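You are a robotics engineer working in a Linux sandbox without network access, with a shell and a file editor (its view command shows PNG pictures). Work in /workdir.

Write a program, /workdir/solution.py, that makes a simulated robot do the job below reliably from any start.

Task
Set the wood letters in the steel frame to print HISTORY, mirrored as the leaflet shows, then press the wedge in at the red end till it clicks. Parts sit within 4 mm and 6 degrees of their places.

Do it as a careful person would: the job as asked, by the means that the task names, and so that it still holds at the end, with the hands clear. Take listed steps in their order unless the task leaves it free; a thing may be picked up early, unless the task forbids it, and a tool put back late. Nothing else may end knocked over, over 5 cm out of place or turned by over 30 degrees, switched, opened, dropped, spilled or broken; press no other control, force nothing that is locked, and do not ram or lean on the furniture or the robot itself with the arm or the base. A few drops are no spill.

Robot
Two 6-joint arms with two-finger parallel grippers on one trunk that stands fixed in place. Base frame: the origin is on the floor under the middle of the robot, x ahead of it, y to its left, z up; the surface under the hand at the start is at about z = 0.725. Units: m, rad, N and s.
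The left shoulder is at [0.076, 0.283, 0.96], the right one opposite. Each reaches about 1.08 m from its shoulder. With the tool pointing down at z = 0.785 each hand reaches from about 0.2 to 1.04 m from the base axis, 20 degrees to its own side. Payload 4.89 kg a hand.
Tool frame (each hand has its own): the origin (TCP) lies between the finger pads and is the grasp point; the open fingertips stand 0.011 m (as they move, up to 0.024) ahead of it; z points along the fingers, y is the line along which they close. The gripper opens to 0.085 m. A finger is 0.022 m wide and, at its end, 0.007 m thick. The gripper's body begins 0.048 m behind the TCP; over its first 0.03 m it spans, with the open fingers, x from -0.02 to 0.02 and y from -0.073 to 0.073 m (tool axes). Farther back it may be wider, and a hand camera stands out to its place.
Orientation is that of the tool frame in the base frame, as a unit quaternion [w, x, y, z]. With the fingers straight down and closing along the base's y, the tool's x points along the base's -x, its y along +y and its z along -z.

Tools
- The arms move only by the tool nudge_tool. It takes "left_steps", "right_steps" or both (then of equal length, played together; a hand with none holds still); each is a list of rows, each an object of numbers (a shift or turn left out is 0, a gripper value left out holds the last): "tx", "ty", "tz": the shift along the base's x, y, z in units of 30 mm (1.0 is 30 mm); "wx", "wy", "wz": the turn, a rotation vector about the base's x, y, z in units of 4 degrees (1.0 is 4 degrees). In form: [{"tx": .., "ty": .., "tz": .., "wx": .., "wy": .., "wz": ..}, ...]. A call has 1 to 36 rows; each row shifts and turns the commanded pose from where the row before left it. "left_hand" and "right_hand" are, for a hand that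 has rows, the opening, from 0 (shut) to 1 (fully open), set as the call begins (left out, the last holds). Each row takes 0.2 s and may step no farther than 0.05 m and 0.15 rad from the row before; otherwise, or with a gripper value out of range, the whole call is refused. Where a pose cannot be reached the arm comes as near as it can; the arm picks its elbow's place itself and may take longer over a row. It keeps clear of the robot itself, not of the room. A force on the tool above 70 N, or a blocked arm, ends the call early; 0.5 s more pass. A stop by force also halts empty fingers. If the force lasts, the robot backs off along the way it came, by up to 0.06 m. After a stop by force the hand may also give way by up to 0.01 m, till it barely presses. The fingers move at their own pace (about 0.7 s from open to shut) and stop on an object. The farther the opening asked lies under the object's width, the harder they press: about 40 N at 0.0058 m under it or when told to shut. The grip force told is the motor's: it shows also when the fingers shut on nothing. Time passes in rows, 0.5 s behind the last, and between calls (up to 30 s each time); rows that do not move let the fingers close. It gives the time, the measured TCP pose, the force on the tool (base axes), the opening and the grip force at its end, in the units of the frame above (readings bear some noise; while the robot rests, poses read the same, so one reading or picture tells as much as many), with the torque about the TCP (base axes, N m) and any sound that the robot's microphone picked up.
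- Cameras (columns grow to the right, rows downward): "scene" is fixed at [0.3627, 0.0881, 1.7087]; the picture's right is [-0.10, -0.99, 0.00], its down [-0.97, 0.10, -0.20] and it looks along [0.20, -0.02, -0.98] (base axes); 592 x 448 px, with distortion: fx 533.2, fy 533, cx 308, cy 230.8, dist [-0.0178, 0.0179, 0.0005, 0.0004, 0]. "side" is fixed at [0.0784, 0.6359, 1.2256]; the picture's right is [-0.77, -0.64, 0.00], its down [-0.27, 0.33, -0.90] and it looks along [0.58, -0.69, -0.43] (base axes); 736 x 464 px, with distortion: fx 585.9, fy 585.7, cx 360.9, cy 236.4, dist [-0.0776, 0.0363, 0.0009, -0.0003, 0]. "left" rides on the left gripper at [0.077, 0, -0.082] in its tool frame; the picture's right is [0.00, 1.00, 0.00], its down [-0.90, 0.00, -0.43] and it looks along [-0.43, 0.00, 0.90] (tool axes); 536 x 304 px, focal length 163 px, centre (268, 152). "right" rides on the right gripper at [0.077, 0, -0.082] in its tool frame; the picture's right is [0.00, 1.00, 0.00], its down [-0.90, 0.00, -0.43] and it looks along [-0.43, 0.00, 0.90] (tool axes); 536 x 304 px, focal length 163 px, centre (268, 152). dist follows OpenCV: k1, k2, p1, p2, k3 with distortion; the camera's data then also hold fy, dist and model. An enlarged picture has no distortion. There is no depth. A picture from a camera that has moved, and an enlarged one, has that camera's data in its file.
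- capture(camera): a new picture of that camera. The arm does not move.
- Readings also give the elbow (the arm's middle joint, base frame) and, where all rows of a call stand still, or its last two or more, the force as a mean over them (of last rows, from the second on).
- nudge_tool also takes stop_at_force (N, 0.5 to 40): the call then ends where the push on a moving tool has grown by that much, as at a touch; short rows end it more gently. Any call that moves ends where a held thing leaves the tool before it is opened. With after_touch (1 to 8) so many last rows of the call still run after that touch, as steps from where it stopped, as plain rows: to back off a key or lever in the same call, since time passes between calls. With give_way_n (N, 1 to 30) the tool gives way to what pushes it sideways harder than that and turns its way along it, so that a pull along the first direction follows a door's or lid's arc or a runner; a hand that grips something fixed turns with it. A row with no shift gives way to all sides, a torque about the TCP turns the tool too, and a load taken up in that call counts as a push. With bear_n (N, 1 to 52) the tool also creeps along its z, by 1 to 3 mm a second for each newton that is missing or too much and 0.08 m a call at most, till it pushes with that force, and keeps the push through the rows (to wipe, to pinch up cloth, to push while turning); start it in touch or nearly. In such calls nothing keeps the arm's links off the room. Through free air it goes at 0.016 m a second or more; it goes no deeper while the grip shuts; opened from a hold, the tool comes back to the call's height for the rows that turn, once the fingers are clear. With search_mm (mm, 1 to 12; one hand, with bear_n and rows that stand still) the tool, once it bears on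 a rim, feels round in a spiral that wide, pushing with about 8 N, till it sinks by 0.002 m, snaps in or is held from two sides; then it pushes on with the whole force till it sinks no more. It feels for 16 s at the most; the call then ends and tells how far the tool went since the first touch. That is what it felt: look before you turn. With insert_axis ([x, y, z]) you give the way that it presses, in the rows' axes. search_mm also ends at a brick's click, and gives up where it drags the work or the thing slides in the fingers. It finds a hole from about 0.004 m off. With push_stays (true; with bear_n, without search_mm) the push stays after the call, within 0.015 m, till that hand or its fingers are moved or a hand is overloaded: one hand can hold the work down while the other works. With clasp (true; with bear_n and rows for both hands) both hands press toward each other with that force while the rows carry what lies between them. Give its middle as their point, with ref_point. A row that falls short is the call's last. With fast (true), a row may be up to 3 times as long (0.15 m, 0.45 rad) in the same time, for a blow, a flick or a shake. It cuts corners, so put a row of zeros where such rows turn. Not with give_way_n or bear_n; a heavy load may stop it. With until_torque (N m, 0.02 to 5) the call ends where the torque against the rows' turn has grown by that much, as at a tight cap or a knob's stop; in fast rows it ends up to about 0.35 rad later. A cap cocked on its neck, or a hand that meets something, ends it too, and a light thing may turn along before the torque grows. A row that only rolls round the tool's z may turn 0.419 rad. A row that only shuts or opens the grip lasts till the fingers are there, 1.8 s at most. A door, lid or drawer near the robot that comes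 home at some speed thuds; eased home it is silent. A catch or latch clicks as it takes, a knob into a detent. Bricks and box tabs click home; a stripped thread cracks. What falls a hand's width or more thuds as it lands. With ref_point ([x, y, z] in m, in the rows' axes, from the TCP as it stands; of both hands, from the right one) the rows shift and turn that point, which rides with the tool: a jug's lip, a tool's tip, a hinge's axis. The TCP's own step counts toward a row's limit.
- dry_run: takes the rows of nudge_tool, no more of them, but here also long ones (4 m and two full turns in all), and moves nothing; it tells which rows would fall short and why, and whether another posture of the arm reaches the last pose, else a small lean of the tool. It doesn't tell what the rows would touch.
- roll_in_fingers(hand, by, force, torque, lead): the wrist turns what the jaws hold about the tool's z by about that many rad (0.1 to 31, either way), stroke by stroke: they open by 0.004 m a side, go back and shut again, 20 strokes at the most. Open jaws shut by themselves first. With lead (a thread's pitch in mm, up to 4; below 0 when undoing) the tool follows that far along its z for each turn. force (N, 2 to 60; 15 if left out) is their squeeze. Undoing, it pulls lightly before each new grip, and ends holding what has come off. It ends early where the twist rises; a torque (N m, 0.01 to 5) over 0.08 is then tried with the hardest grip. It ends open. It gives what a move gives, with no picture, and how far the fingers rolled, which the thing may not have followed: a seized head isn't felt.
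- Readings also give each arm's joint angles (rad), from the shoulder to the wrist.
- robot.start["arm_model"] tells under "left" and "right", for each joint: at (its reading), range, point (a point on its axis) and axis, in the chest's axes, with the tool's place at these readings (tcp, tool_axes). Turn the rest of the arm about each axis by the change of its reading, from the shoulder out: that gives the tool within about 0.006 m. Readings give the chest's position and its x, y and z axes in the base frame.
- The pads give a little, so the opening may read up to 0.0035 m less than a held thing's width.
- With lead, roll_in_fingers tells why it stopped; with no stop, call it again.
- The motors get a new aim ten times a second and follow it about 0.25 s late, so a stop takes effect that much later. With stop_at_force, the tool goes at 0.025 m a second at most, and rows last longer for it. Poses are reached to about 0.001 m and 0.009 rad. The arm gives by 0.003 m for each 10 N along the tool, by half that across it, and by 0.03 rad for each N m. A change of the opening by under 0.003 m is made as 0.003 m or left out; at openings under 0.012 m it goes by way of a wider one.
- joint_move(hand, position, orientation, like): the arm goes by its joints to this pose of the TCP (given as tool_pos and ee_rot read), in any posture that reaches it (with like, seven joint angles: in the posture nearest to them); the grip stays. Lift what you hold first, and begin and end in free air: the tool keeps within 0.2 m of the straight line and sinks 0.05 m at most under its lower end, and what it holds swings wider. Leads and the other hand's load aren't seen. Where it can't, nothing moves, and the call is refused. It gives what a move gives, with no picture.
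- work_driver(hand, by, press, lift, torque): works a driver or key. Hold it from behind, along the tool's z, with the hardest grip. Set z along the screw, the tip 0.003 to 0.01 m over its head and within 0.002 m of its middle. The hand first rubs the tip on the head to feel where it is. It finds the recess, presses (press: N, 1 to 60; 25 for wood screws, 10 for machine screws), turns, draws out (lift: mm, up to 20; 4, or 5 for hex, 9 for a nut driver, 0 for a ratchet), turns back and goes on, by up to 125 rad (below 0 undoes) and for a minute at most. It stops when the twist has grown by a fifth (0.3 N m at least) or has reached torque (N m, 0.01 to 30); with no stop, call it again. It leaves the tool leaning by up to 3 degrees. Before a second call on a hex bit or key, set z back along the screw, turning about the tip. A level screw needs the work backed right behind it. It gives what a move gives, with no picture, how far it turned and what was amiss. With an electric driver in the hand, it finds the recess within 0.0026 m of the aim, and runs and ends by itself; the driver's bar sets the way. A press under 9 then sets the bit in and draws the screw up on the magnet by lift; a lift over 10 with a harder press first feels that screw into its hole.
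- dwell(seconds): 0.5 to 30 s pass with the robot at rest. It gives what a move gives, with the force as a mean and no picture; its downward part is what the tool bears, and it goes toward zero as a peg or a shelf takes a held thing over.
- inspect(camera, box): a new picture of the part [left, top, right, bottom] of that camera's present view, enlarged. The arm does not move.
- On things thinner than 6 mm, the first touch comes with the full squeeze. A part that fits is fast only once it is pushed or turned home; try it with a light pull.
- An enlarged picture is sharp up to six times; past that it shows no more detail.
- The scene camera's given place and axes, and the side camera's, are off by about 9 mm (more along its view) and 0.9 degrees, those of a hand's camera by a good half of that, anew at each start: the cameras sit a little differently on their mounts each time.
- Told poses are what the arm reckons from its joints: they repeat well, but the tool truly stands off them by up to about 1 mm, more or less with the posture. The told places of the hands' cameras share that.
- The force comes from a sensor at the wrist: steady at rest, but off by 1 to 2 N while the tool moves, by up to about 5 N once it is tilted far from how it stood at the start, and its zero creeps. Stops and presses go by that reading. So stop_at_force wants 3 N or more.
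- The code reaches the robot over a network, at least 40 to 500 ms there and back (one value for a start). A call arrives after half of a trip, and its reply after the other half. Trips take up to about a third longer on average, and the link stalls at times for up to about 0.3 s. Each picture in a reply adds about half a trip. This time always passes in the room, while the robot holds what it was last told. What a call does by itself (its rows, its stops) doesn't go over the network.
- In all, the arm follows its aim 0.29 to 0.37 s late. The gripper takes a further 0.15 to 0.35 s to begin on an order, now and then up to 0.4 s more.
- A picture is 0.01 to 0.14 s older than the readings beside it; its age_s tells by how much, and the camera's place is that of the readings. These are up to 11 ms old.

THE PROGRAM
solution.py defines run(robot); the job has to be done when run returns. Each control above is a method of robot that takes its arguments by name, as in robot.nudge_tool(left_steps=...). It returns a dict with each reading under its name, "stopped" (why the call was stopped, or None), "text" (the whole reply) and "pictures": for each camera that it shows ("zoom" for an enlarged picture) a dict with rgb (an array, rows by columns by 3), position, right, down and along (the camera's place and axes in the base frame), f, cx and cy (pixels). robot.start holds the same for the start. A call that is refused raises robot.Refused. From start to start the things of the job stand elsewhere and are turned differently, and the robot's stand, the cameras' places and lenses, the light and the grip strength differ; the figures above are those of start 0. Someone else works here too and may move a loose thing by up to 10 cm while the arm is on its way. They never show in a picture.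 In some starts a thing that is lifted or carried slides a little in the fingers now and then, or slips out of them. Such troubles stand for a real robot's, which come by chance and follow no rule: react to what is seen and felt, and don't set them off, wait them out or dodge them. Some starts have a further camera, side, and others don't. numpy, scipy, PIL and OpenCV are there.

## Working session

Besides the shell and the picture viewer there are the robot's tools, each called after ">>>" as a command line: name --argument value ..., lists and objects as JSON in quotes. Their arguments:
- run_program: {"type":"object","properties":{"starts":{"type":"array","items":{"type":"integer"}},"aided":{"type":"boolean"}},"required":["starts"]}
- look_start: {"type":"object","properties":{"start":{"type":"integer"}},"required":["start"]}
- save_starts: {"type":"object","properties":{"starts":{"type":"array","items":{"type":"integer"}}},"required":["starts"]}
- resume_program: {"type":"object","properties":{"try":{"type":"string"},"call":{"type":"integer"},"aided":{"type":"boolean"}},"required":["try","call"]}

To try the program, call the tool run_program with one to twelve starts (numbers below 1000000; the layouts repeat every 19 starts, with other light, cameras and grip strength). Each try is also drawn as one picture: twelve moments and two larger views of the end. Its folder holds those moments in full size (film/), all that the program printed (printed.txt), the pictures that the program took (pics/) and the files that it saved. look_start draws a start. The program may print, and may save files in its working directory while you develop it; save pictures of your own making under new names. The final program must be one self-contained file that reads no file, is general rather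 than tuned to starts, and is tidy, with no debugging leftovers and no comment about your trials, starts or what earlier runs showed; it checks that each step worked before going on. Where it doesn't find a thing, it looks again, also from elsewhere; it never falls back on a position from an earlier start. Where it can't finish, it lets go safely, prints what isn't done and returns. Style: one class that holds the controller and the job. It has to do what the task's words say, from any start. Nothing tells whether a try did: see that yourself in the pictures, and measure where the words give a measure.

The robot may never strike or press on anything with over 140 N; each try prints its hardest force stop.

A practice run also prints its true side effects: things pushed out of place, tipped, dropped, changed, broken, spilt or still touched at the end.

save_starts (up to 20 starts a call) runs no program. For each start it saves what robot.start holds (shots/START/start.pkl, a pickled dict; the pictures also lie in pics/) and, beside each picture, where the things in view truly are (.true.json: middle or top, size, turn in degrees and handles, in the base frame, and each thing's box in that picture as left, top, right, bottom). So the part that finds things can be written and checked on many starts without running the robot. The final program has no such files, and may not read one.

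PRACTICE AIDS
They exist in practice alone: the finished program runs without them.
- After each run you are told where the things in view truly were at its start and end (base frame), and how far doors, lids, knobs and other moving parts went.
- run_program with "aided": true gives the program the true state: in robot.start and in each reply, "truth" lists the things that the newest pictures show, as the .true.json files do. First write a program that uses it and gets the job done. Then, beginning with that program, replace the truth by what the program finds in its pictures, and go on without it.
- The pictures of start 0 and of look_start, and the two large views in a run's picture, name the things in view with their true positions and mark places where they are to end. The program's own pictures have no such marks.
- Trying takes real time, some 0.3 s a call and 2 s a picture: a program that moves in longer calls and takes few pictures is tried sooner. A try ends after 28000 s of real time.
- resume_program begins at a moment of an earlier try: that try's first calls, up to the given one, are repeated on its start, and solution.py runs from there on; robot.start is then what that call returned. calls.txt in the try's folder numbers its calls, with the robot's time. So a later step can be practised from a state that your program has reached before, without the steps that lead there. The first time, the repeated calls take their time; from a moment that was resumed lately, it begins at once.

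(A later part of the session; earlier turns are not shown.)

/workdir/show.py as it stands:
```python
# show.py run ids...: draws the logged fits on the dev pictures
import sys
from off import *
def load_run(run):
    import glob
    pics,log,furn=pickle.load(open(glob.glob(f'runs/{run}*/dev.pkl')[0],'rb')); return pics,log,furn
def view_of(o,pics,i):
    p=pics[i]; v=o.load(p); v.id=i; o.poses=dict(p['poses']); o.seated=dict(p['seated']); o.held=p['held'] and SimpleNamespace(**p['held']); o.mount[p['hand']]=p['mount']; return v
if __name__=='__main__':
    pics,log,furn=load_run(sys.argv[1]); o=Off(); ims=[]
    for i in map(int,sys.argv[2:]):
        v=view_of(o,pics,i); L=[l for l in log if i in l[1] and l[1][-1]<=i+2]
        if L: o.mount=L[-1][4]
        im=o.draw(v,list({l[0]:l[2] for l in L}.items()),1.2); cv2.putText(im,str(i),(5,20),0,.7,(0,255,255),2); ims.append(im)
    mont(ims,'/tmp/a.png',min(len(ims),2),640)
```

```bash
cd /workdir; grep -n -v '^  #' runs/012_start36/log.txt | cut -c1-170 | sed -n '18,62p'; echo; grep -n -A150 'PICK wedge' runs/012_start37/log.txt | cut -c1-190 | head -130
```

```text
38:    search(0.5s) frame v[14, 15] 0.68 [551.3  -8.4 731.7] yaw -89.0 up [0.001 0.013 1.   ]
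41:    search(0.2s) T v[16] 0.77 [660.1 169.7 737. ] yaw 142.5 up [0.158 0.118 0.98 ]
44:    search(0.3s) Y v[17] 0.82 [ 601.5 -182.5  741. ] yaw -179.2 up [-0.002  0.004  1.   ]
47:    search(0.2s) R v[18] 0.79 [517.7 246.6 740. ] yaw 89.9 up [-0.002  0.003  1.   ]
50:    search(0.6s) S v[19] 0.83 [ 599.9 -250.6  740.9] yaw 86.3 up [-0.002 -0.001  1.   ]
52:    search(0.3s) I v[20] 0.30 [563.5 -97.4 734.7] yaw -178.2 up [ 0.348 -0.024  0.937]
54:    search(0.3s) I v[21] 0.26 [ 607.9 -271.1  743.8] yaw 91.2 up [ 0.012 -0.044  0.999]
58:    search(1.0s) wedge v[22, 23, 24] 0.72 [ 532.8 -213.4  740.8] yaw 94.2 up [ 0.001 -0.014  1.   ]
59:    implausible wedge
60:    implausible wedge
61:    search(2.5s) wedge v[22, 23, 24] 0.45 [ 532.4 -213.1  744. ] yaw -86.2 up [ 0.998 -0.001 -0.068]
62:    implausible I
63:    implausible I
64:    implausible I
65:    implausible I
66:    implausible I
67:    implausible I
68:    implausible I
69:    implausible I
70:    implausible I
71:    implausible I
72:    implausible I
73:    implausible I
74:    implausible I
75:    implausible I
76:    implausible I
77:    implausible I
78:    implausible I
79:    implausible I
80:    implausible I
81:    implausible I
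82:    implausible I
83:    implausible I
84:    implausible I
85:    search(5.8s) I v[2] 0.56 [691.1 359.7 740.9] yaw -164.1 up [-0.311 -0.043 -0.949]
86:    implausible I
87:    implausible I
88:    implausible I
89:    implausible I
90:    implausible I
91:    implausible I
92:    implausible I
93:    implausible I
94:    implausible I
95:    implausible I

274:PICK wedge right merit 3.5 opening 50 width 40 
275-  #195 t=391 l x13 {} -> [399.2, 479.2, 949.5] F[0.0, 0.3, 0.4] w85.1 
276-  #196 t=394 r x9 {'right_hand': 0.588} -> [482.8, -293.2, 815.3] F[0.2, -0.2, 0.7] w49.7 
277-    fit wedge v[66] 0.63 [ 476.2 -307.7  737.1] yaw -114.9 up [0.078 0.05  0.996]
278-    fit wedge v[38, 39, 40, 66] 0.60 [ 476.2 -306.7  733.6] yaw -113.7 up [ 0.169 -0.006  0.986]
279-  #198 t=397 r x13 {'stop_at_force': 8} -> [478.3, -299.3, 756.5] F[0.5, -0.8, 0.4] w49.7 
280-  #199 t=400 r x1 {'right_hand': 0.0} -> [478.3, -299.2, 756.7] F[0.6, -0.7, 0.7] w39.9 
281-  #200 t=401 r x4 {} -> [478.8, -299.8, 814.6] F[0.1, -0.2, -0.3] w39.9 
282-  #201 t=405 r x15 {} -> [411.2, 45.8, 814.9] F[0.4, 0.0, -0.2] w39.9 
283-    search(0.1s) wedge v[67] 0.61 [423.1  44.6 801.7] yaw 1.6 up [ 0.036 -0.006  0.999]
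284-    grip change [  8.7   1.5 -10.7] [-0.   1.6  0. ]
285-    fit frame v[67] 0.66 [515.9  47.8 732.6] yaw 1.7 up [ 0.004 -0.003  1.   ]
286-    search(0.0s) Y v[67] 0.79 [442.7  45.  744.9] yaw 2.1 up [-0.038 -0.043  0.998]
287-    seat Y True [-0.9 -0.6 -1.5] [-2.3  2.4  0.4]
288-  #203 t=407 r x2 {} -> [407.3, 45.2, 791.7] F[0.6, 0.3, 0.1] w39.9 
289-  #204 t=409 r x8 {'stop_at_force': 14} -> [408.1, 45.6, 776.2] F[1.1, -1.9, 7.6] w39.9 stopped in row 8 (right hand): the force on the tool changed by as much as was asked; the 
290-  #205 t=410 r x2 {} -> [409.7, 46.5, 812.0] F[0.3, 0.4, -0.3] w39.9 
291-    search(0.1s) wedge v[68] 0.58 [417.6  46.5 788.1] yaw 2.1 up [ 0.223 -0.012  0.975]
292-    grip change [-3.2 -1.5 10.4] [-0.  12.8  0. ]
293-    fit frame v[68] 0.68 [515.7  48.1 732.6] yaw 1.6 up [ 0.004 -0.003  1.   ]
294-    search(0.0s) Y v[68] 0.79 [442.9  45.5 744.9] yaw 2.2 up [-0.025 -0.041  0.999]
295-    seat Y True [-0.5 -0.5 -1.4] [-2.1  1.7  0.6]
296-  #207 t=412 r x2 {} -> [415.9, 45.4, 803.8] F[0.3, -0.2, -0.3] w39.9 
297-  #208 t=414 r x8 {'stop_at_force': 14} -> [416.9, 45.6, 774.7] F[2.7, -0.2, 5.5] w39.9 
298-  #209 t=416 r x1 {'right_hand': 0.553} -> [416.8, 45.7, 774.8] F[-0.1, -0.2, 0.3] w46.9 
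299-  #210 t=418 r x3 {} -> [426.5, 45.5, 813.2] F[0.2, 0.0, -0.2] w46.9 
300-    search(0.0s) wedge v[69] 0.46 [418.4  45.8 750.3] yaw 1.8 up [-0.042 -0.016  0.999]
301-    seat wedge True [-0.5  0.4  4.1] [-0.7  2.7  0.2]
302-  #212 t=424 r x25 {} -> [398.3, -479.3, 948.4] F[0.6, 0.1, 0.3] w46.9 
303-  #213 t=428 l x13 {'left_hand': 0.0} -> [417.6, 45.8, 814.8] F[0.1, 0.8, 0.6] w0.0 
304-    fit frame v[70] 0.50 [515.1  47.3 732.6] yaw 1.2 up [ 0.004 -0.003  1.   ]
305-  #215 t=432 l x14 {'stop_at_force': 4} -> [417.7, 45.7, 783.3] F[0.2, 0.0, 1.6] w0.0 stopped in row 14 (left hand): the force on the tool changed by as much as was asked; the 
306-  #216 t=434 l x8 {'bear_n': 12} -> [417.3, 45.6, 779.3] F[-0.9, 0.5, 9.4] w0.0 
307-  #217 t=437 l x8 {'bear_n': 22} -> [417.3, 45.4, 778.9] F[-3.6, 3.3, 21.8] w0.0 
308-  #218 t=439 l x8 {'bear_n': 34} -> [417.4, 45.3, 778.8] F[-6.0, 5.8, 32.7] w0.0 
309-  #219 t=442 l x8 {'bear_n': 46} -> [417.5, 45.2, 778.6] F[-8.0, 7.2, 45.5] w0.0 
310-  #220 t=444 l x8 {'bear_n': 52} -> [417.5, 45.1, 778.5] F[-7.9, 7.1, 52.8] w0.0 
311-  #221 t=448 l x13 {} -> [417.5, 45.8, 788.6] F[0.1, 0.1, 0.1] w0.0 
312-  #222 t=449 l x2 {} -> [417.7, 45.2, 814.8] F[0.2, 0.4, 0.1] w0.0 
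313-Trying again: the wedge did not click.
314-  #223 t=454 l x22 {'left_hand': 1.0} -> [417.5, 45.4, 826.3] F[-0.2, 0.0, 0.0] w85.1 
315-  #225 t=459 l x15 {'left_hand': 1.0} -> [417.4, 45.1, 826.6] F[0.2, 0.0, 0.3] w85.1 
316-  #227 t=463 l x15 {'left_hand': 1.0} -> [417.6, 45.0, 825.9] F[0.4, 0.1, 0.1] w85.1 
317-    implausible wedge
318-    implausible wedge
319-    search(0.7s) wedge v[71, 72, 73] 0.50 [419.5  44.8 749. ] yaw 1.1 up [-0.147  0.011  0.989]
320-    implausible wedge
321-    implausible wedge
322-    implausible wedge
323-    implausible wedge
324-    search(1.5s) wedge v[71, 72, 73] 0.62 [417.7  44.1 749.8] yaw 1.7 up [ 0.897  0.001 -0.442]
325-  #229 t=469 l x8 {'left_hand': 1.0} -> [580.9, 47.9, 827.0] F[0.0, 0.1, 0.5] w85.1 
326-    fit frame v[74] 0.63 [515.6  48.3 732.6] yaw 1.4 up [ 0.004 -0.003  1.   ]
327-    search(0.0s) H v[74] 0.73 [607.1  49.4 745.5] yaw 1.3 up [ 0.007 -0.015  1.   ]
328-    seat H True [ 0.3 -1.2 -1.5] [-0.7 -0.2 -0.2]
329-    search(0.0s) I v[74] 0.74 [582.3  49.6 745.8] yaw 1.3 up [ 0.029 -0.012  1.   ]
330-    seat I True [ 0.1 -0.4 -1.1] [-0.5 -1.4 -0.1]
331-    search(0.0s) S v[74] 0.75 [560.5  49.8 746.2] yaw 1.9 up [-0.035  0.022  0.999]
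332-    seat S True [-0.8  0.3 -0.6] [1.5 2.2 0.4]
333-  #231 t=470 l x2 {'left_hand': 1.0} -> [503.0, 47.3, 826.3] F[0.2, 0.3, 0.4] w85.1 
334-    fit frame v[75] 0.58 [515.6  47.7 732.6] yaw 1.4 up [ 0.004 -0.003  1.   ]
335-    search(0.0s) T v[75] 0.76 [536.   48.2 745.9] yaw 1.0 up [-0.022 -0.01   1.   ]
336-    seat T True [ 0.5 -0.  -0.9] [-0.4  1.5 -0.4]
337-    search(0.0s) O v[75] 0.78 [506.   48.2 747. ] yaw 1.3 up [-0.002  0.011  1.   ]
338-    seat O True [0.  0.6 0.4] [ 0.8  0.4 -0.1]
339-    search(0.0s) R v[75] 0.73 [473.9  46.  745.8] yaw 1.4 up [-0.004 -0.012  1.   ]
340-    seat R True [-0.1 -0.7 -0.7] [-0.5  0.5  0. ]
341-  #233 t=472 l x2 {'left_hand': 1.0} -> [442.1, 46.0, 826.1] F[-0.2, 0.1, 0.4] w85.1 
342-    fit frame v[76] 0.60 [515.1  46.8 732.6] yaw 1.3 up [ 0.004 -0.003  1.   ]
343-    search(0.0s) Y v[76] 0.76 [444.3  44.6 746.9] yaw 1.1 up [-0.074 -0.011  0.997]
344-    seat Y True [-0.1 -0.6  0.6] [-0.4  4.5 -0.2]
345:PICK wedge left merit 2.2 opening 54 width 40 [420. -60. 741.] yaw 150.0 up [1. 0. 0.]
346-  #235 t=477 l x12 {'left_hand': 0.635} -> [441.2, 44.8, 815.6] F[-1.1, 0.9, 2.5] w54.2 
347-    fit wedge v[77] 0.79 [418.2  44.2 751.4] yaw -0.2 up [ 0.894 -0.013 -0.447]
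348-    fit wedge v[71, 72, 73, 77] 0.60 [418.2  44.1 749.9] yaw 1.8 up [ 0.91   0.005 -0.415]
349-  #237 t=480 l x10 {'stop_at_force': 8} -> [421.2, 43.5, 775.8] F[-0.7, 0.5, 1.8] w54.2 
350-  #238 t=482 l x1 {'left_hand': 0.0} -> [421.5, 44.4, 776.2] F[0.8, 2.5, 1.9] w39.9 
351-  #239 t=484 l x3 {} -> [421.4, 43.5, 815.3] F[0.2, 0.4, 1.5] w39.9 
352-  #240 t=486 l x6 {} -> [412.8, -56.5, 785.4] F[0.4, 0.3, 0.6] w39.9 
353-  #241 t=489 l x15 {'stop_at_force': 4} -> [413.1, -56.8, 761.7] F[-0.1, 0.0, 0.8] w39.9 stopped in row 12 (left hand): the force on the tool changed by as much as was asked; the 
354-  #242 t=491 l x1 {'left_hand': 0.612} -> [413.1, -56.8, 761.7] F[-0.2, 0.0, 0.5] w51.4 
355-  #243 t=492 l x4 {} -> [412.8, -56.8, 815.2] F[0.1, 0.3, -0.1] w51.4 
356-  #244 t=496 l x14 {} -> [400.2, 479.8, 948.6] F[-0.4, 0.0, 0.1] w51.4 
357-  #245 t=501 r x20 {'right_hand': 1.0} -> [418.1, -58.4, 815.7] F[0.8, -0.3, 0.3] w85.1 
358-  #247 t=505 r x15 {'right_hand': 1.0} -> [418.4, -58.9, 816.1] F[0.6, -0.4, 0.1] w85.1 
359-  #249 t=510 r x15 {'right_hand': 1.0} -> [418.2, -59.1, 815.8] F[0.4, -0.1, 0.3] w85.1 
360-    search(1.1s) wedge v[78, 79, 80] 0.51 [421.3 -62.3 733.8] yaw 151.1 up [-0.17   0.011  0.985]
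361-    search(2.8s) wedge v[78, 79, 80] 0.57 [419.7 -61.5 735.3] yaw -11.6 up [ 0.998  0.02  -0.064]
362-  #251 t=518 r x14 {} -> [398.7, -479.4, 948.8] F[0.2, -0.3, 0.0] w85.1 
363-  #252 t=521 l x14 {'left_hand': 1.0} -> [583.2, 48.0, 825.5] F[0.5, -0.1, 0.1] w85.1 
364-    fit frame v[81] 0.59 [515.8  48.3 732.6] yaw 1.6 up [ 0.004 -0.003  1.   ]
365-    search(0.0s) H v[81] 0.74 [606.8  50.  746.3] yaw 1.2 up [-0.002 -0.016  1.   ]
366-    seat H True [-0.4 -0.8 -0.7] [-0.8  0.4 -0.4]
367-    search(0.0s) I v[81] 0.74 [581.8  51.  747.8] yaw 1.5 up [0.011 0.011 1.   ]
368-    seat I True [0.  0.8 0.9] [ 0.8 -0.4 -0. ]
369-    search(0.0s) S v[81] 0.77 [560.3  49.5 745.8] yaw 1.7 up [-0.027  0.01   1.   ]
370-    seat S True [-0.6 -0.  -1. ] [0.7 1.8 0.1]
371-  #254 t=523 l x2 {'left_hand': 1.0} -> [506.5, 48.9, 826.3] F[0.7, 0.5, 0.1] w85.1 
372-    fit frame v[82] 0.65 [515.8  47.8 732.6] yaw 1.4 up [ 0.004 -0.003  1.   ]
373-    search(0.0s) T v[82] 0.77 [535.7  48.3 745.7] yaw 1.1 up [-0.023 -0.009  1.   ]
374-    seat T True [-0.1 -0.  -1. ] [-0.3  1.6 -0.3]
375-    search(0.0s) O v[82] 0.77 [505.8  48.  746.6] yaw 1.3 up [0.006 0.01  1.   ]
376-    seat O True [-0.1  0.5 -0. ] [ 0.7 -0.1 -0.1]
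377-    search(0.0s) R v[82] 0.73 [473.6  45.6 745.2] yaw 1.5 up [-0.   -0.02  1.  ]
378-    seat R True [-0.3 -1.1 -1.2] [-1.   0.3  0.1]
379-  #256 t=524 l x2 {'left_hand': 1.0} -> [445.7, 46.4, 826.3] F[0.8, 0.0, -0.1] w85.1 
380-    fit frame v[83] 0.59 [515.6  47.  732.6] yaw 1.4 up [ 0.004 -0.003  1.   ]
381-    search(0.0s) Y v[83] 0.76 [444.8  44.7 746. ] yaw 1.2 up [-0.009 -0.01   1.   ]
382-    seat Y True [ 0.5 -0.6 -0.3] [-0.4  0.8 -0.2]
383:PICK wedge right merit 0.8 opening 54 width 40 [ 420. -150.  741.] yaw 30.0 up [0. 0. 1.]
384-  #258 t=529 l x13 {} -> [400.0, 480.3, 949.3] F[0.8, -0.2, 0.2] w85.1 
385-  #259 t=534 r x21 {'right_hand': 0.635} -> [452.7, -77.6, 815.0] F[-0.1, -0.1, -0.3] w54.2 
386-    fit wedge v[84] 0.76 [420.4 -61.6 734.4] yaw 126.3 up [1.    0.011 0.023]
387-    fit wedge v[78, 79, 80, 84] 0.60 [420.  -61.3 734. ] yaw -26.0 up [ 0.996  0.005 -0.088]
388-  #261 t=538 r x14 {'stop_at_force': 8} -> [430.1, -66.0, 757.9] F[0.3, 0.2, 0.5] w54.2 
389-  #262 t=540 r x1 {'right_hand': 0.0} -> [430.2, -66.0, 758.2] F[0.4, 0.2, 0.8] w39.9 
390-  #263 t=541 r x4 {} -> [431.6, -67.4, 814.1] F[0.3, 0.0, -0.6] w39.9 
391-  #264 t=546 r x21 {} -> [440.9, -137.2, 771.3] F[-0.7, -0.8, -0.2] w39.9 
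392-  #265 t=550 r x15 {'stop_at_force': 4} -> [440.7, -137.5, 748.5] F[-1.3, -0.8, -0.4] w39.9 stopped in row 12 (right hand): the force on the tool changed by as much as was asked; the
393-  #266 t=551 r x1 {'right_hand': 0.612} -> [440.7, -137.4, 748.6] F[-1.3, -0.7, -0.4] w51.4 
394-  #267 t=553 r x5 {} -> [496.1, -104.5, 775.2] F[-1.0, -0.9, -0.7] w51.4 
395-  #268 t=557 r x17 {'right_hand': 1.0} -> [418.4, -149.6, 816.8] F[0.5, 0.2, 0.1] w85.1 
396-  #270 t=561 r x15 {'right_hand': 1.0} -> [418.4, -150.0, 816.3] F[0.2, -0.1, 0.7] w85.1 
397-  #272 t=565 r x15 {'right_hand': 1.0} -> [417.8, -150.0, 816.3] F[0.4, -0.3, 0.5] w85.1 
398-    search(1.2s) wedge v[85, 86, 87] 0.56 [ 399.7 -161.2  733.8] yaw 29.8 up [-0.178 -0.001  0.984]
399-    search(2.9s) wedge v[85, 86, 87] 0.60 [ 401.1 -160.5  734.1] yaw -155.0 up [ 0.997 -0.007 -0.08 ]
400-  #274 t=573 r x14 {} -> [399.5, -480.0, 949.9] F[0.6, -0.1, -0.3] w85.1 
401-  #275 t=577 l x14 {'left_hand': 1.0} -> [583.5, 48.8, 825.2] F[0.1, 0.5, 0.5] w85.1 
402-    fit frame v[88] 0.63 [515.9  48.5 732.6] yaw 1.6 up [ 0.004 -0.003  1.   ]
403-    search(0.0s) H v[88] 0.73 [606.9  49.9 745.6] yaw 1.1 up [-0.002 -0.016  1.   ]
```

View /workdir/runs/012_start37/film.png

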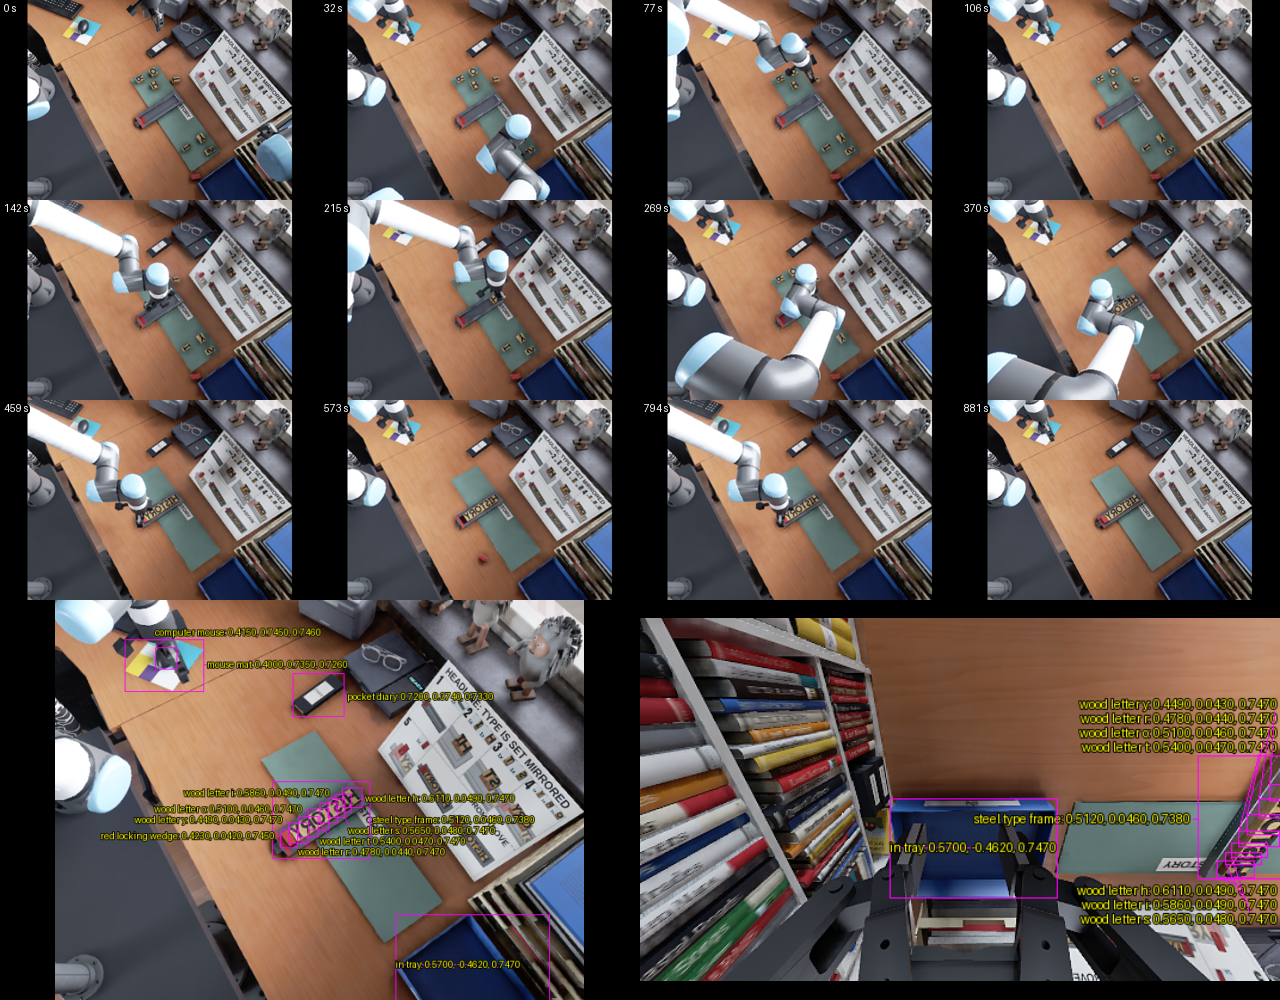

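```bash
cd /workdir && grep -v implaus runs/012_start37/log.txt | grep -v -E 'seat [A-Z] True|search\(0.0s\) [A-Z]|fit frame' | sed -n '/#274 /,$p' | cut -c1-190; grep 'wedge v\[38' runs/012_start37/log.txt;  python show.py 012_start37 38 39 40 66 85 86
```

```text
  #274 t=573 r x14 {} -> [399.5, -480.0, 949.9] F[0.6, -0.1, -0.3] w85.1 
  #275 t=577 l x14 {'left_hand': 1.0} -> [583.5, 48.8, 825.2] F[0.1, 0.5, 0.5] w85.1 
  #277 t=579 l x2 {'left_hand': 1.0} -> [505.0, 48.7, 826.2] F[0.8, 0.3, -0.5] w85.1 
  #279 t=580 l x2 {'left_hand': 1.0} -> [445.5, 46.1, 825.7] F[1.0, 0.5, 0.3] w85.1 
PICK wedge left merit 0.3 opening 54 width 40 [ 400. -240.  741.] yaw 30.0 up [0. 0. 1.]
  #281 t=585 l x16 {'left_hand': 0.635} -> [365.0, -181.2, 814.4] F[-0.1, 0.0, -2.0] w54.2 
    fit wedge v[91] 0.65 [ 401.8 -160.6  735.4] yaw -147.4 up [ 0.995  0.005 -0.098]
    fit wedge v[85, 86, 87, 91] 0.57 [ 401.7 -160.6  735.3] yaw -148.0 up [ 0.997  0.003 -0.082]
  #283 t=589 l x14 {'stop_at_force': 8} -> [391.7, -166.8, 758.7] F[-0.2, 0.2, -1.6] w54.2 
  #284 t=592 l x1 {'left_hand': 0.0} -> [391.7, -166.8, 758.9] F[-0.3, 0.5, -1.4] w39.9 
  #285 t=593 l x4 {} -> [391.2, -166.8, 814.3] F[0.5, 0.3, -2.2] w39.9 
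  #286 t=597 l x16 {} -> [423.4, -227.2, 771.4] F[-1.9, 1.3, 3.0] w39.9 
  #287 t=600 l x15 {'stop_at_force': 4} -> [423.1, -227.5, 748.8] F[-3.0, 1.0, 3.1] w39.9 stopped in row 12 (left hand): the force on the tool changed by as much as was asked; the 
  #288 t=602 l x1 {'left_hand': 0.612} -> [423.4, -227.4, 748.8] F[-1.8, 1.4, 3.3] w51.4 
  #289 t=603 l x5 {} -> [479.3, -194.2, 775.8] F[-1.5, 0.8, 2.5] w51.4 
  #290 t=608 l x19 {} -> [399.4, 480.4, 949.8] F[0.4, 0.2, 0.2] w51.4 
  #291 t=612 r x16 {'right_hand': 1.0} -> [400.9, -240.0, 816.5] F[0.7, 0.6, 0.5] w85.1 
  #293 t=616 r x15 {'right_hand': 1.0} -> [401.4, -240.0, 816.7] F[0.6, 0.1, 0.1] w85.1 
  #295 t=621 r x15 {'right_hand': 1.0} -> [401.4, -239.9, 816.6] F[0.8, -0.3, 0.3] w85.1 
    search(1.0s) wedge v[92, 93, 94] 0.79 [ 403.3 -239.3  734.3] yaw 29.9 up [0.003 0.001 1.   ]
    search(2.6s) wedge v[92, 93, 94] 0.46 [ 403.1 -238.4  737.2] yaw -130.7 up [ 0.998  0.021 -0.06 ]
  #297 t=628 r x14 {} -> [399.8, -480.0, 949.6] F[0.9, 0.3, 0.1] w85.1 
  #298 t=633 l x14 {'left_hand': 1.0} -> [582.3, 49.9, 827.5] F[0.2, 0.0, -0.1] w85.1 
  #300 t=635 l x2 {'left_hand': 1.0} -> [504.5, 48.1, 826.4] F[0.7, 0.4, -0.2] w85.1 
  #302 t=637 l x2 {'left_hand': 1.0} -> [444.9, 46.1, 825.9] F[0.4, 0.5, -0.2] w85.1 
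PICK wedge right merit 4.4 opening 54 width 40 
  #304 t=641 l x13 {} -> [399.0, 480.4, 949.8] F[1.0, -0.4, 0.1] w85.1 
  #305 t=643 r x7 {'right_hand': 0.635} -> [400.0, -239.8, 814.4] F[1.0, -0.2, 0.0] w54.2 
    fit wedge v[98] 0.83 [ 403.2 -239.   734.5] yaw 29.9 up [0.015 0.008 1.   ]
    fit wedge v[92, 93, 94, 98] 0.81 [ 403.3 -239.2  734.4] yaw 29.8 up [ 0.008 -0.001  1.   ]
  #307 t=647 r x13 {'stop_at_force': 8} -> [400.7, -240.2, 758.0] F[0.7, 0.2, 0.4] w54.2 
  #308 t=649 r x1 {'right_hand': 0.0} -> [400.8, -240.2, 758.2] F[0.9, 0.1, 0.8] w39.9 
  #309 t=650 r x4 {} -> [400.3, -240.8, 815.4] F[0.6, -0.1, -0.2] w39.9 
  #310 t=653 r x8 {} -> [471.5, 46.2, 814.8] F[0.3, -0.1, 0.1] w39.9 
    search(0.0s) wedge v[99] 0.59 [469.2  45.6 798. ] yaw 1.6 up [-0.15  -0.004  0.989]
    grip change [ 5.4 -0.4 -7.3] [-0.  9.  0.]
  #312 t=655 r x3 {} -> [417.7, 44.7, 795.8] F[1.2, 0.2, 0.5] w39.9 
  #313 t=656 r x8 {'stop_at_force': 14} -> [417.9, 45.0, 789.5] F[0.5, 0.5, 1.9] w39.9 stopped in row 5 (right hand): the force on the tool changed by as much as was asked; the 
  #314 t=658 r x3 {} -> [470.6, 46.3, 814.6] F[0.5, 0.1, 0.1] w39.9 
    search(0.0s) wedge v[100] 0.67 [473.5  44.4 794.8] yaw 2.0 up [ 0.115 -0.007  0.993]
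    grip change [-2.1 -1.5  3.2] [-0.  -6.4  0. ]
  #316 t=660 r x3 {} -> [416.6, 46.8, 797.7] F[0.8, 0.1, 0.4] w39.9 
  #317 t=662 r x8 {'stop_at_force': 14} -> [417.0, 45.6, 768.4] F[-0.2, -3.4, 2.6] w39.9 
  #318 t=664 r x1 {'right_hand': 0.553} -> [416.9, 45.6, 768.4] F[0.7, -0.2, 0.4] w46.9 
  #319 t=666 r x4 {} -> [414.6, 46.9, 814.5] F[0.6, 0.3, 0.4] w46.9 
    search(0.0s) wedge v[101] 0.77 [418.1  45.1 748.9] yaw 1.4 up [ 0.008 -0.005  1.   ]
    seat wedge True [-1.8  0.3  2.7] [-0.1 -0.2 -0.3]
  #321 t=670 r x14 {} -> [398.8, -479.4, 950.4] F[0.6, 0.1, 0.1] w46.9 
  #322 t=673 l x13 {'left_hand': 0.0} -> [417.2, 44.3, 814.7] F[0.5, -0.1, -0.5] w0.0 
  #324 t=677 l x14 {'stop_at_force': 4} -> [420.4, 44.7, 779.7] F[0.5, -0.3, 1.1] w0.0 stopped in row 14 (left hand): the force on the tool changed by as much as was asked; the 
  #325 t=680 l x8 {'bear_n': 12} -> [420.0, 44.8, 778.5] F[-2.3, 1.8, 11.7] w0.0 
  #326 t=682 l x8 {'bear_n': 22} -> [419.8, 44.5, 776.2] F[-7.1, 2.7, 21.7] w0.0 
  #327 t=685 l x8 {'bear_n': 34} -> [419.9, 44.3, 776.0] F[-10.3, 5.0, 35.2] w0.0 
  #328 t=687 l x8 {'bear_n': 46} -> [419.7, 44.2, 775.8] F[-11.9, 5.4, 47.0] w0.0 
  #329 t=690 l x8 {'bear_n': 52} -> [419.9, 44.1, 775.8] F[-12.9, 6.5, 52.1] w0.0 
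  #330 t=693 l x13 {} -> [420.6, 44.7, 786.4] F[0.8, 0.4, -0.5] w0.0 
  #331 t=694 l x2 {} -> [420.4, 44.8, 814.8] F[0.6, 0.8, -0.2] w0.0 
Trying again: the wedge did not click.
  #332 t=700 l x22 {'left_hand': 1.0} -> [420.3, 44.6, 825.8] F[0.7, -0.2, -0.2] w84.7 
  #334 t=704 l x15 {'left_hand': 1.0} -> [420.0, 44.5, 825.9] F[0.4, 0.9, -0.4] w84.7 
  #336 t=708 l x15 {'left_hand': 1.0} -> [420.2, 44.5, 825.8] F[0.2, 0.1, 0.2] w84.7 
    search(0.7s) wedge v[103, 104, 105] 0.73 [421.8  44.5 746.2] yaw 1.5 up [ 0.009 -0.008  1.   ]
    search(1.7s) wedge v[103, 104, 105] 0.49 [422.   45.  749.5] yaw -171.4 up [ 0.998  0.008 -0.059]
  #338 t=713 l x8 {'left_hand': 1.0} -> [582.5, 48.3, 826.8] F[0.1, 0.4, 0.0] w84.7 
  #340 t=715 l x2 {'left_hand': 1.0} -> [505.0, 46.9, 826.4] F[0.8, 0.0, 0.5] w84.7 
  #342 t=716 l x2 {'left_hand': 1.0} -> [447.4, 45.6, 825.6] F[0.7, 0.8, 0.4] w84.7 
  #344 t=719 l x1 {'left_hand': 0.0} -> [419.6, 44.5, 815.1] F[0.6, 0.3, 0.4] w0.0 
  #346 t=722 l x14 {'stop_at_force': 4} -> [419.5, 44.4, 779.8] F[0.5, -0.3, 1.1] w0.0 stopped in row 14 (left hand): the force on the tool changed by as much as was asked; the 
  #347 t=725 l x8 {'bear_n': 12} -> [419.5, 44.3, 779.0] F[-2.2, 1.5, 11.6] w0.0 
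  #348 t=727 l x8 {'bear_n': 22} -> [418.9, 44.4, 776.3] F[-7.4, 3.1, 22.0] w0.0 
  #349 t=730 l x8 {'bear_n': 34} -> [419.0, 44.3, 776.2] F[-10.3, 4.5, 33.0] w0.0 
  #350 t=732 l x8 {'bear_n': 46} -> [419.2, 44.1, 776.0] F[-12.7, 6.4, 45.4] w0.0 
  #351 t=735 l x8 {'bear_n': 52} -> [419.4, 44.0, 776.0] F[-11.9, 5.8, 50.4] w0.0 
  #352 t=738 l x13 {} -> [419.8, 44.2, 786.2] F[0.2, 0.1, -0.3] w0.0 
  #353 t=739 l x1 {} -> [420.0, 44.3, 815.1] F[0.3, 0.0, 0.0] w0.0 
Trying again: the wedge did not click.
  #354 t=744 l x22 {'left_hand': 1.0} -> [420.5, 44.5, 825.8] F[0.2, -0.3, -0.1] w85.1 
  #356 t=748 l x15 {'left_hand': 1.0} -> [420.3, 44.4, 826.0] F[0.1, 0.2, 0.1] w85.1 
  #358 t=753 l x15 {'left_hand': 1.0} -> [420.2, 44.2, 825.9] F[0.8, 0.0, -0.2] w85.1 
    search(0.8s) wedge v[110, 111, 112] 0.73 [422.8  43.8 746.4] yaw 1.4 up [ 0.018 -0.006  1.   ]
    search(1.6s) wedge v[110, 111, 112] 0.48 [421.5  44.3 748.3] yaw -0.2 up [ 0.984 -0.005 -0.177]
  #360 t=758 l x8 {'left_hand': 1.0} -> [583.5, 48.6, 827.0] F[0.2, -0.2, -0.3] w85.1 
  #362 t=760 l x2 {'left_hand': 1.0} -> [506.9, 47.6, 826.5] F[1.0, 0.8, 0.0] w85.1 
  #364 t=761 l x2 {'left_hand': 1.0} -> [446.8, 45.2, 826.3] F[0.3, 0.0, -0.3] w85.1 
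  #366 t=763 l x1 {'left_hand': 0.0} -> [420.9, 44.5, 815.2] F[0.4, 0.5, 0.0] w0.0 
  #368 t=767 l x14 {'stop_at_force': 4} -> [421.2, 44.3, 779.8] F[0.1, 0.7, 0.1] w0.0 stopped in row 14 (left hand): the force on the tool changed by as much as was asked; the 
  #369 t=770 l x8 {'bear_n': 12} -> [421.0, 44.1, 778.2] F[-2.5, 1.8, 12.0] w0.0 
  #370 t=772 l x8 {'bear_n': 22} -> [420.8, 43.9, 776.2] F[-7.1, 2.7, 21.6] w0.0 
  #371 t=774 l x8 {'bear_n': 34} -> [420.8, 43.8, 776.0] F[-11.1, 5.1, 35.0] w0.0 
  #372 t=777 l x8 {'bear_n': 46} -> [420.9, 43.7, 775.9] F[-12.0, 5.4, 47.0] w0.0 
  #373 t=779 l x8 {'bear_n': 52} -> [421.1, 43.5, 775.9] F[-13.0, 5.9, 52.3] w0.0 
  #374 t=783 l x13 {} -> [421.5, 44.0, 786.0] F[0.6, 0.0, 0.0] w0.0 
  #375 t=784 l x2 {} -> [421.7, 43.9, 816.3] F[0.7, 0.0, 0.2] w0.0 
Trying again: the wedge did not click.
  #376 t=789 l x22 {'left_hand': 1.0} -> [421.1, 43.9, 826.0] F[0.3, 0.1, 0.1] w84.7 
  #378 t=794 l x15 {'left_hand': 1.0} -> [420.9, 43.8, 826.0] F[0.2, 0.1, -0.2] w84.7 
  #380 t=798 l x15 {'left_hand': 1.0} -> [421.1, 43.4, 826.0] F[0.6, 0.6, 0.4] w84.7 
    search(0.7s) wedge v[117, 118, 119] 0.74 [423.7  43.  747. ] yaw 1.2 up [ 0.016 -0.048  0.999]
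    search(1.6s) wedge v[117, 118, 119] 0.51 [422.5  43.7 748.6] yaw 0.3 up [ 0.985 -0.004 -0.175]
  #382 t=803 l x8 {'left_hand': 1.0} -> [585.0, 48.3, 826.7] F[-0.1, 0.0, 0.5] w84.7 
  #384 t=805 l x2 {'left_hand': 1.0} -> [507.4, 47.1, 826.9] F[1.2, 0.3, -0.1] w84.7 
  #386 t=806 l x2 {'left_hand': 1.0} -> [447.9, 44.4, 826.5] F[0.6, 0.6, 0.1] w84.7 
  #388 t=809 l x1 {'left_hand': 0.0} -> [422.6, 43.3, 815.2] F[0.2, 0.1, -0.2] w0.0 
  #390 t=813 l x14 {'stop_at_force': 4} -> [422.3, 43.3, 779.8] F[0.5, 0.1, 1.7] w0.0 stopped in row 14 (left hand): the force on the tool changed by as much as was asked; the 
  #391 t=815 l x8 {'bear_n': 12} -> [422.4, 43.1, 779.6] F[-1.8, 1.7, 11.0] w0.0 
  #392 t=817 l x8 {'bear_n': 22} -> [421.4, 43.1, 776.2] F[-7.1, 3.0, 22.0] w0.0 
  #393 t=820 l x8 {'bear_n': 34} -> [421.4, 43.0, 776.0] F[-8.4, 3.3, 32.4] w0.0 
  #394 t=822 l x8 {'bear_n': 46} -> [421.6, 42.9, 775.9] F[-11.8, 5.5, 46.9] w0.0 
  #395 t=825 l x8 {'bear_n': 52} -> [421.8, 42.8, 775.9] F[-12.6, 6.2, 52.6] w0.0 
  #396 t=828 l x13 {} -> [421.9, 43.5, 786.2] F[-0.1, 0.3, -0.1] w0.0 
  #397 t=829 l x2 {} -> [422.4, 42.8, 814.6] F[-0.1, 0.1, -0.1] w0.0 
Trying again: the wedge did not click.
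  #398 t=835 l x22 {'left_hand': 1.0} -> [422.5, 42.6, 826.1] F[0.5, 0.3, -0.2] w85.1 
  #400 t=839 l x15 {'left_hand': 1.0} -> [422.4, 42.3, 825.6] F[0.3, -0.1, -0.5] w85.1 
  #402 t=843 l x15 {'left_hand': 1.0} -> [422.6, 42.2, 825.5] F[-0.2, 0.2, 0.2] w85.1 
    search(0.8s) wedge v[124, 125, 126] 0.71 [424.6  42.5 747. ] yaw 1.2 up [ 0.018 -0.047  0.999]
    search(1.5s) wedge v[124, 125, 126] 0.44 [424.3  42.4 746.9] yaw 137.5 up [ 0.997 -0.051 -0.054]
  #404 t=848 l x8 {'left_hand': 1.0} -> [585.7, 47.5, 826.1] F[0.0, 0.1, 0.4] w85.1 
  #406 t=850 l x2 {'left_hand': 1.0} -> [508.8, 45.7, 826.2] F[0.5, -0.2, 0.3] w85.1 
  #408 t=852 l x2 {'left_hand': 1.0} -> [449.6, 43.9, 826.1] F[0.5, -0.3, 0.3] w85.1 
  #410 t=854 l x1 {'left_hand': 0.0} -> [422.9, 42.4, 815.2] F[0.1, -0.2, 0.3] w0.0 
  #412 t=858 l x14 {'stop_at_force': 4} -> [422.8, 42.3, 779.9] F[0.5, -0.3, 0.8] w0.0 stopped in row 14 (left hand): the force on the tool changed by as much as was asked; the 
  #413 t=860 l x8 {'bear_n': 12} -> [422.8, 42.1, 779.4] F[-1.7, 1.5, 11.6] w0.0 
  #414 t=862 l x8 {'bear_n': 22} -> [422.0, 42.2, 776.2] F[-6.9, 1.9, 23.4] w0.0 
  #415 t=865 l x8 {'bear_n': 34} -> [422.2, 42.1, 776.1] F[-8.6, 2.6, 31.4] w0.0 
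  #416 t=867 l x8 {'bear_n': 46} -> [422.3, 42.0, 776.0] F[-11.3, 5.4, 46.7] w0.0 
  #417 t=870 l x8 {'bear_n': 52} -> [422.5, 41.9, 776.0] F[-12.3, 5.7, 51.5] w0.0 
  #418 t=871 l x13 {} -> [422.2, 42.0, 779.2] F[-5.5, 2.4, 11.6] w0.0 stopped in row 2 (left hand): the force on the tool passed its limit at 70 N (the readings
     TEXT heard: snap | stops so far: 1, the hardest at 70 N
  #419 t=872 l x2 {} -> [423.8, 41.9, 811.9] F[0.6, 0.1, 0.6] w0.0 
     TEXT stops so far: 1, the hardest at 70 N
  #420 t=874 l x6 {'left_hand': 1.0} -> [586.8, 47.4, 827.2] F[0.0, -0.1, 0.2] w84.7 
     TEXT stops so far: 1, the hardest at 70 N
  #422 t=876 l x2 {'left_hand': 1.0} -> [509.6, 45.7, 826.6] F[0.5, 0.2, 0.2] w84.7 
     TEXT stops so far: 1, the hardest at 70 N
  #424 t=877 l x2 {'left_hand': 1.0} -> [436.5, 42.7, 826.3] F[0.8, -0.2, 0.2] w84.7 
     TEXT stops so far: 1, the hardest at 70 N
    search(0.0s) wedge v[133] 0.78 [423.4  43.3 749.7] yaw 2.2 up [-0.002  0.01   1.   ]
    seat wedge True [-1.8  1.7  3.4] [0.8 0.4 0.3]
HISTORY is set and the wedge has clicked home.
  #426 t=881 l x13 {} -> [400.4, 478.9, 949.9] F[0.6, -0.1, 0.5] w84.7 
     TEXT stops so far: 1, the hardest at 70 N
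SUM cpu 72
    search(0.9s) wedge v[38, 39, 40] 0.57 [ 476.3 -306.3  733.7] yaw -113.5 up [ 0.136 -0.018  0.991]
    search(2.3s) wedge v[38, 39, 40] 0.54 [ 477.1 -305.   734.9] yaw -118.3 up [ 0.997 -0.006 -0.077]
    fit wedge v[38, 39, 40, 66] 0.60 [ 476.2 -306.7  733.6] yaw -113.7 up [ 0.169 -0.006  0.986]
```

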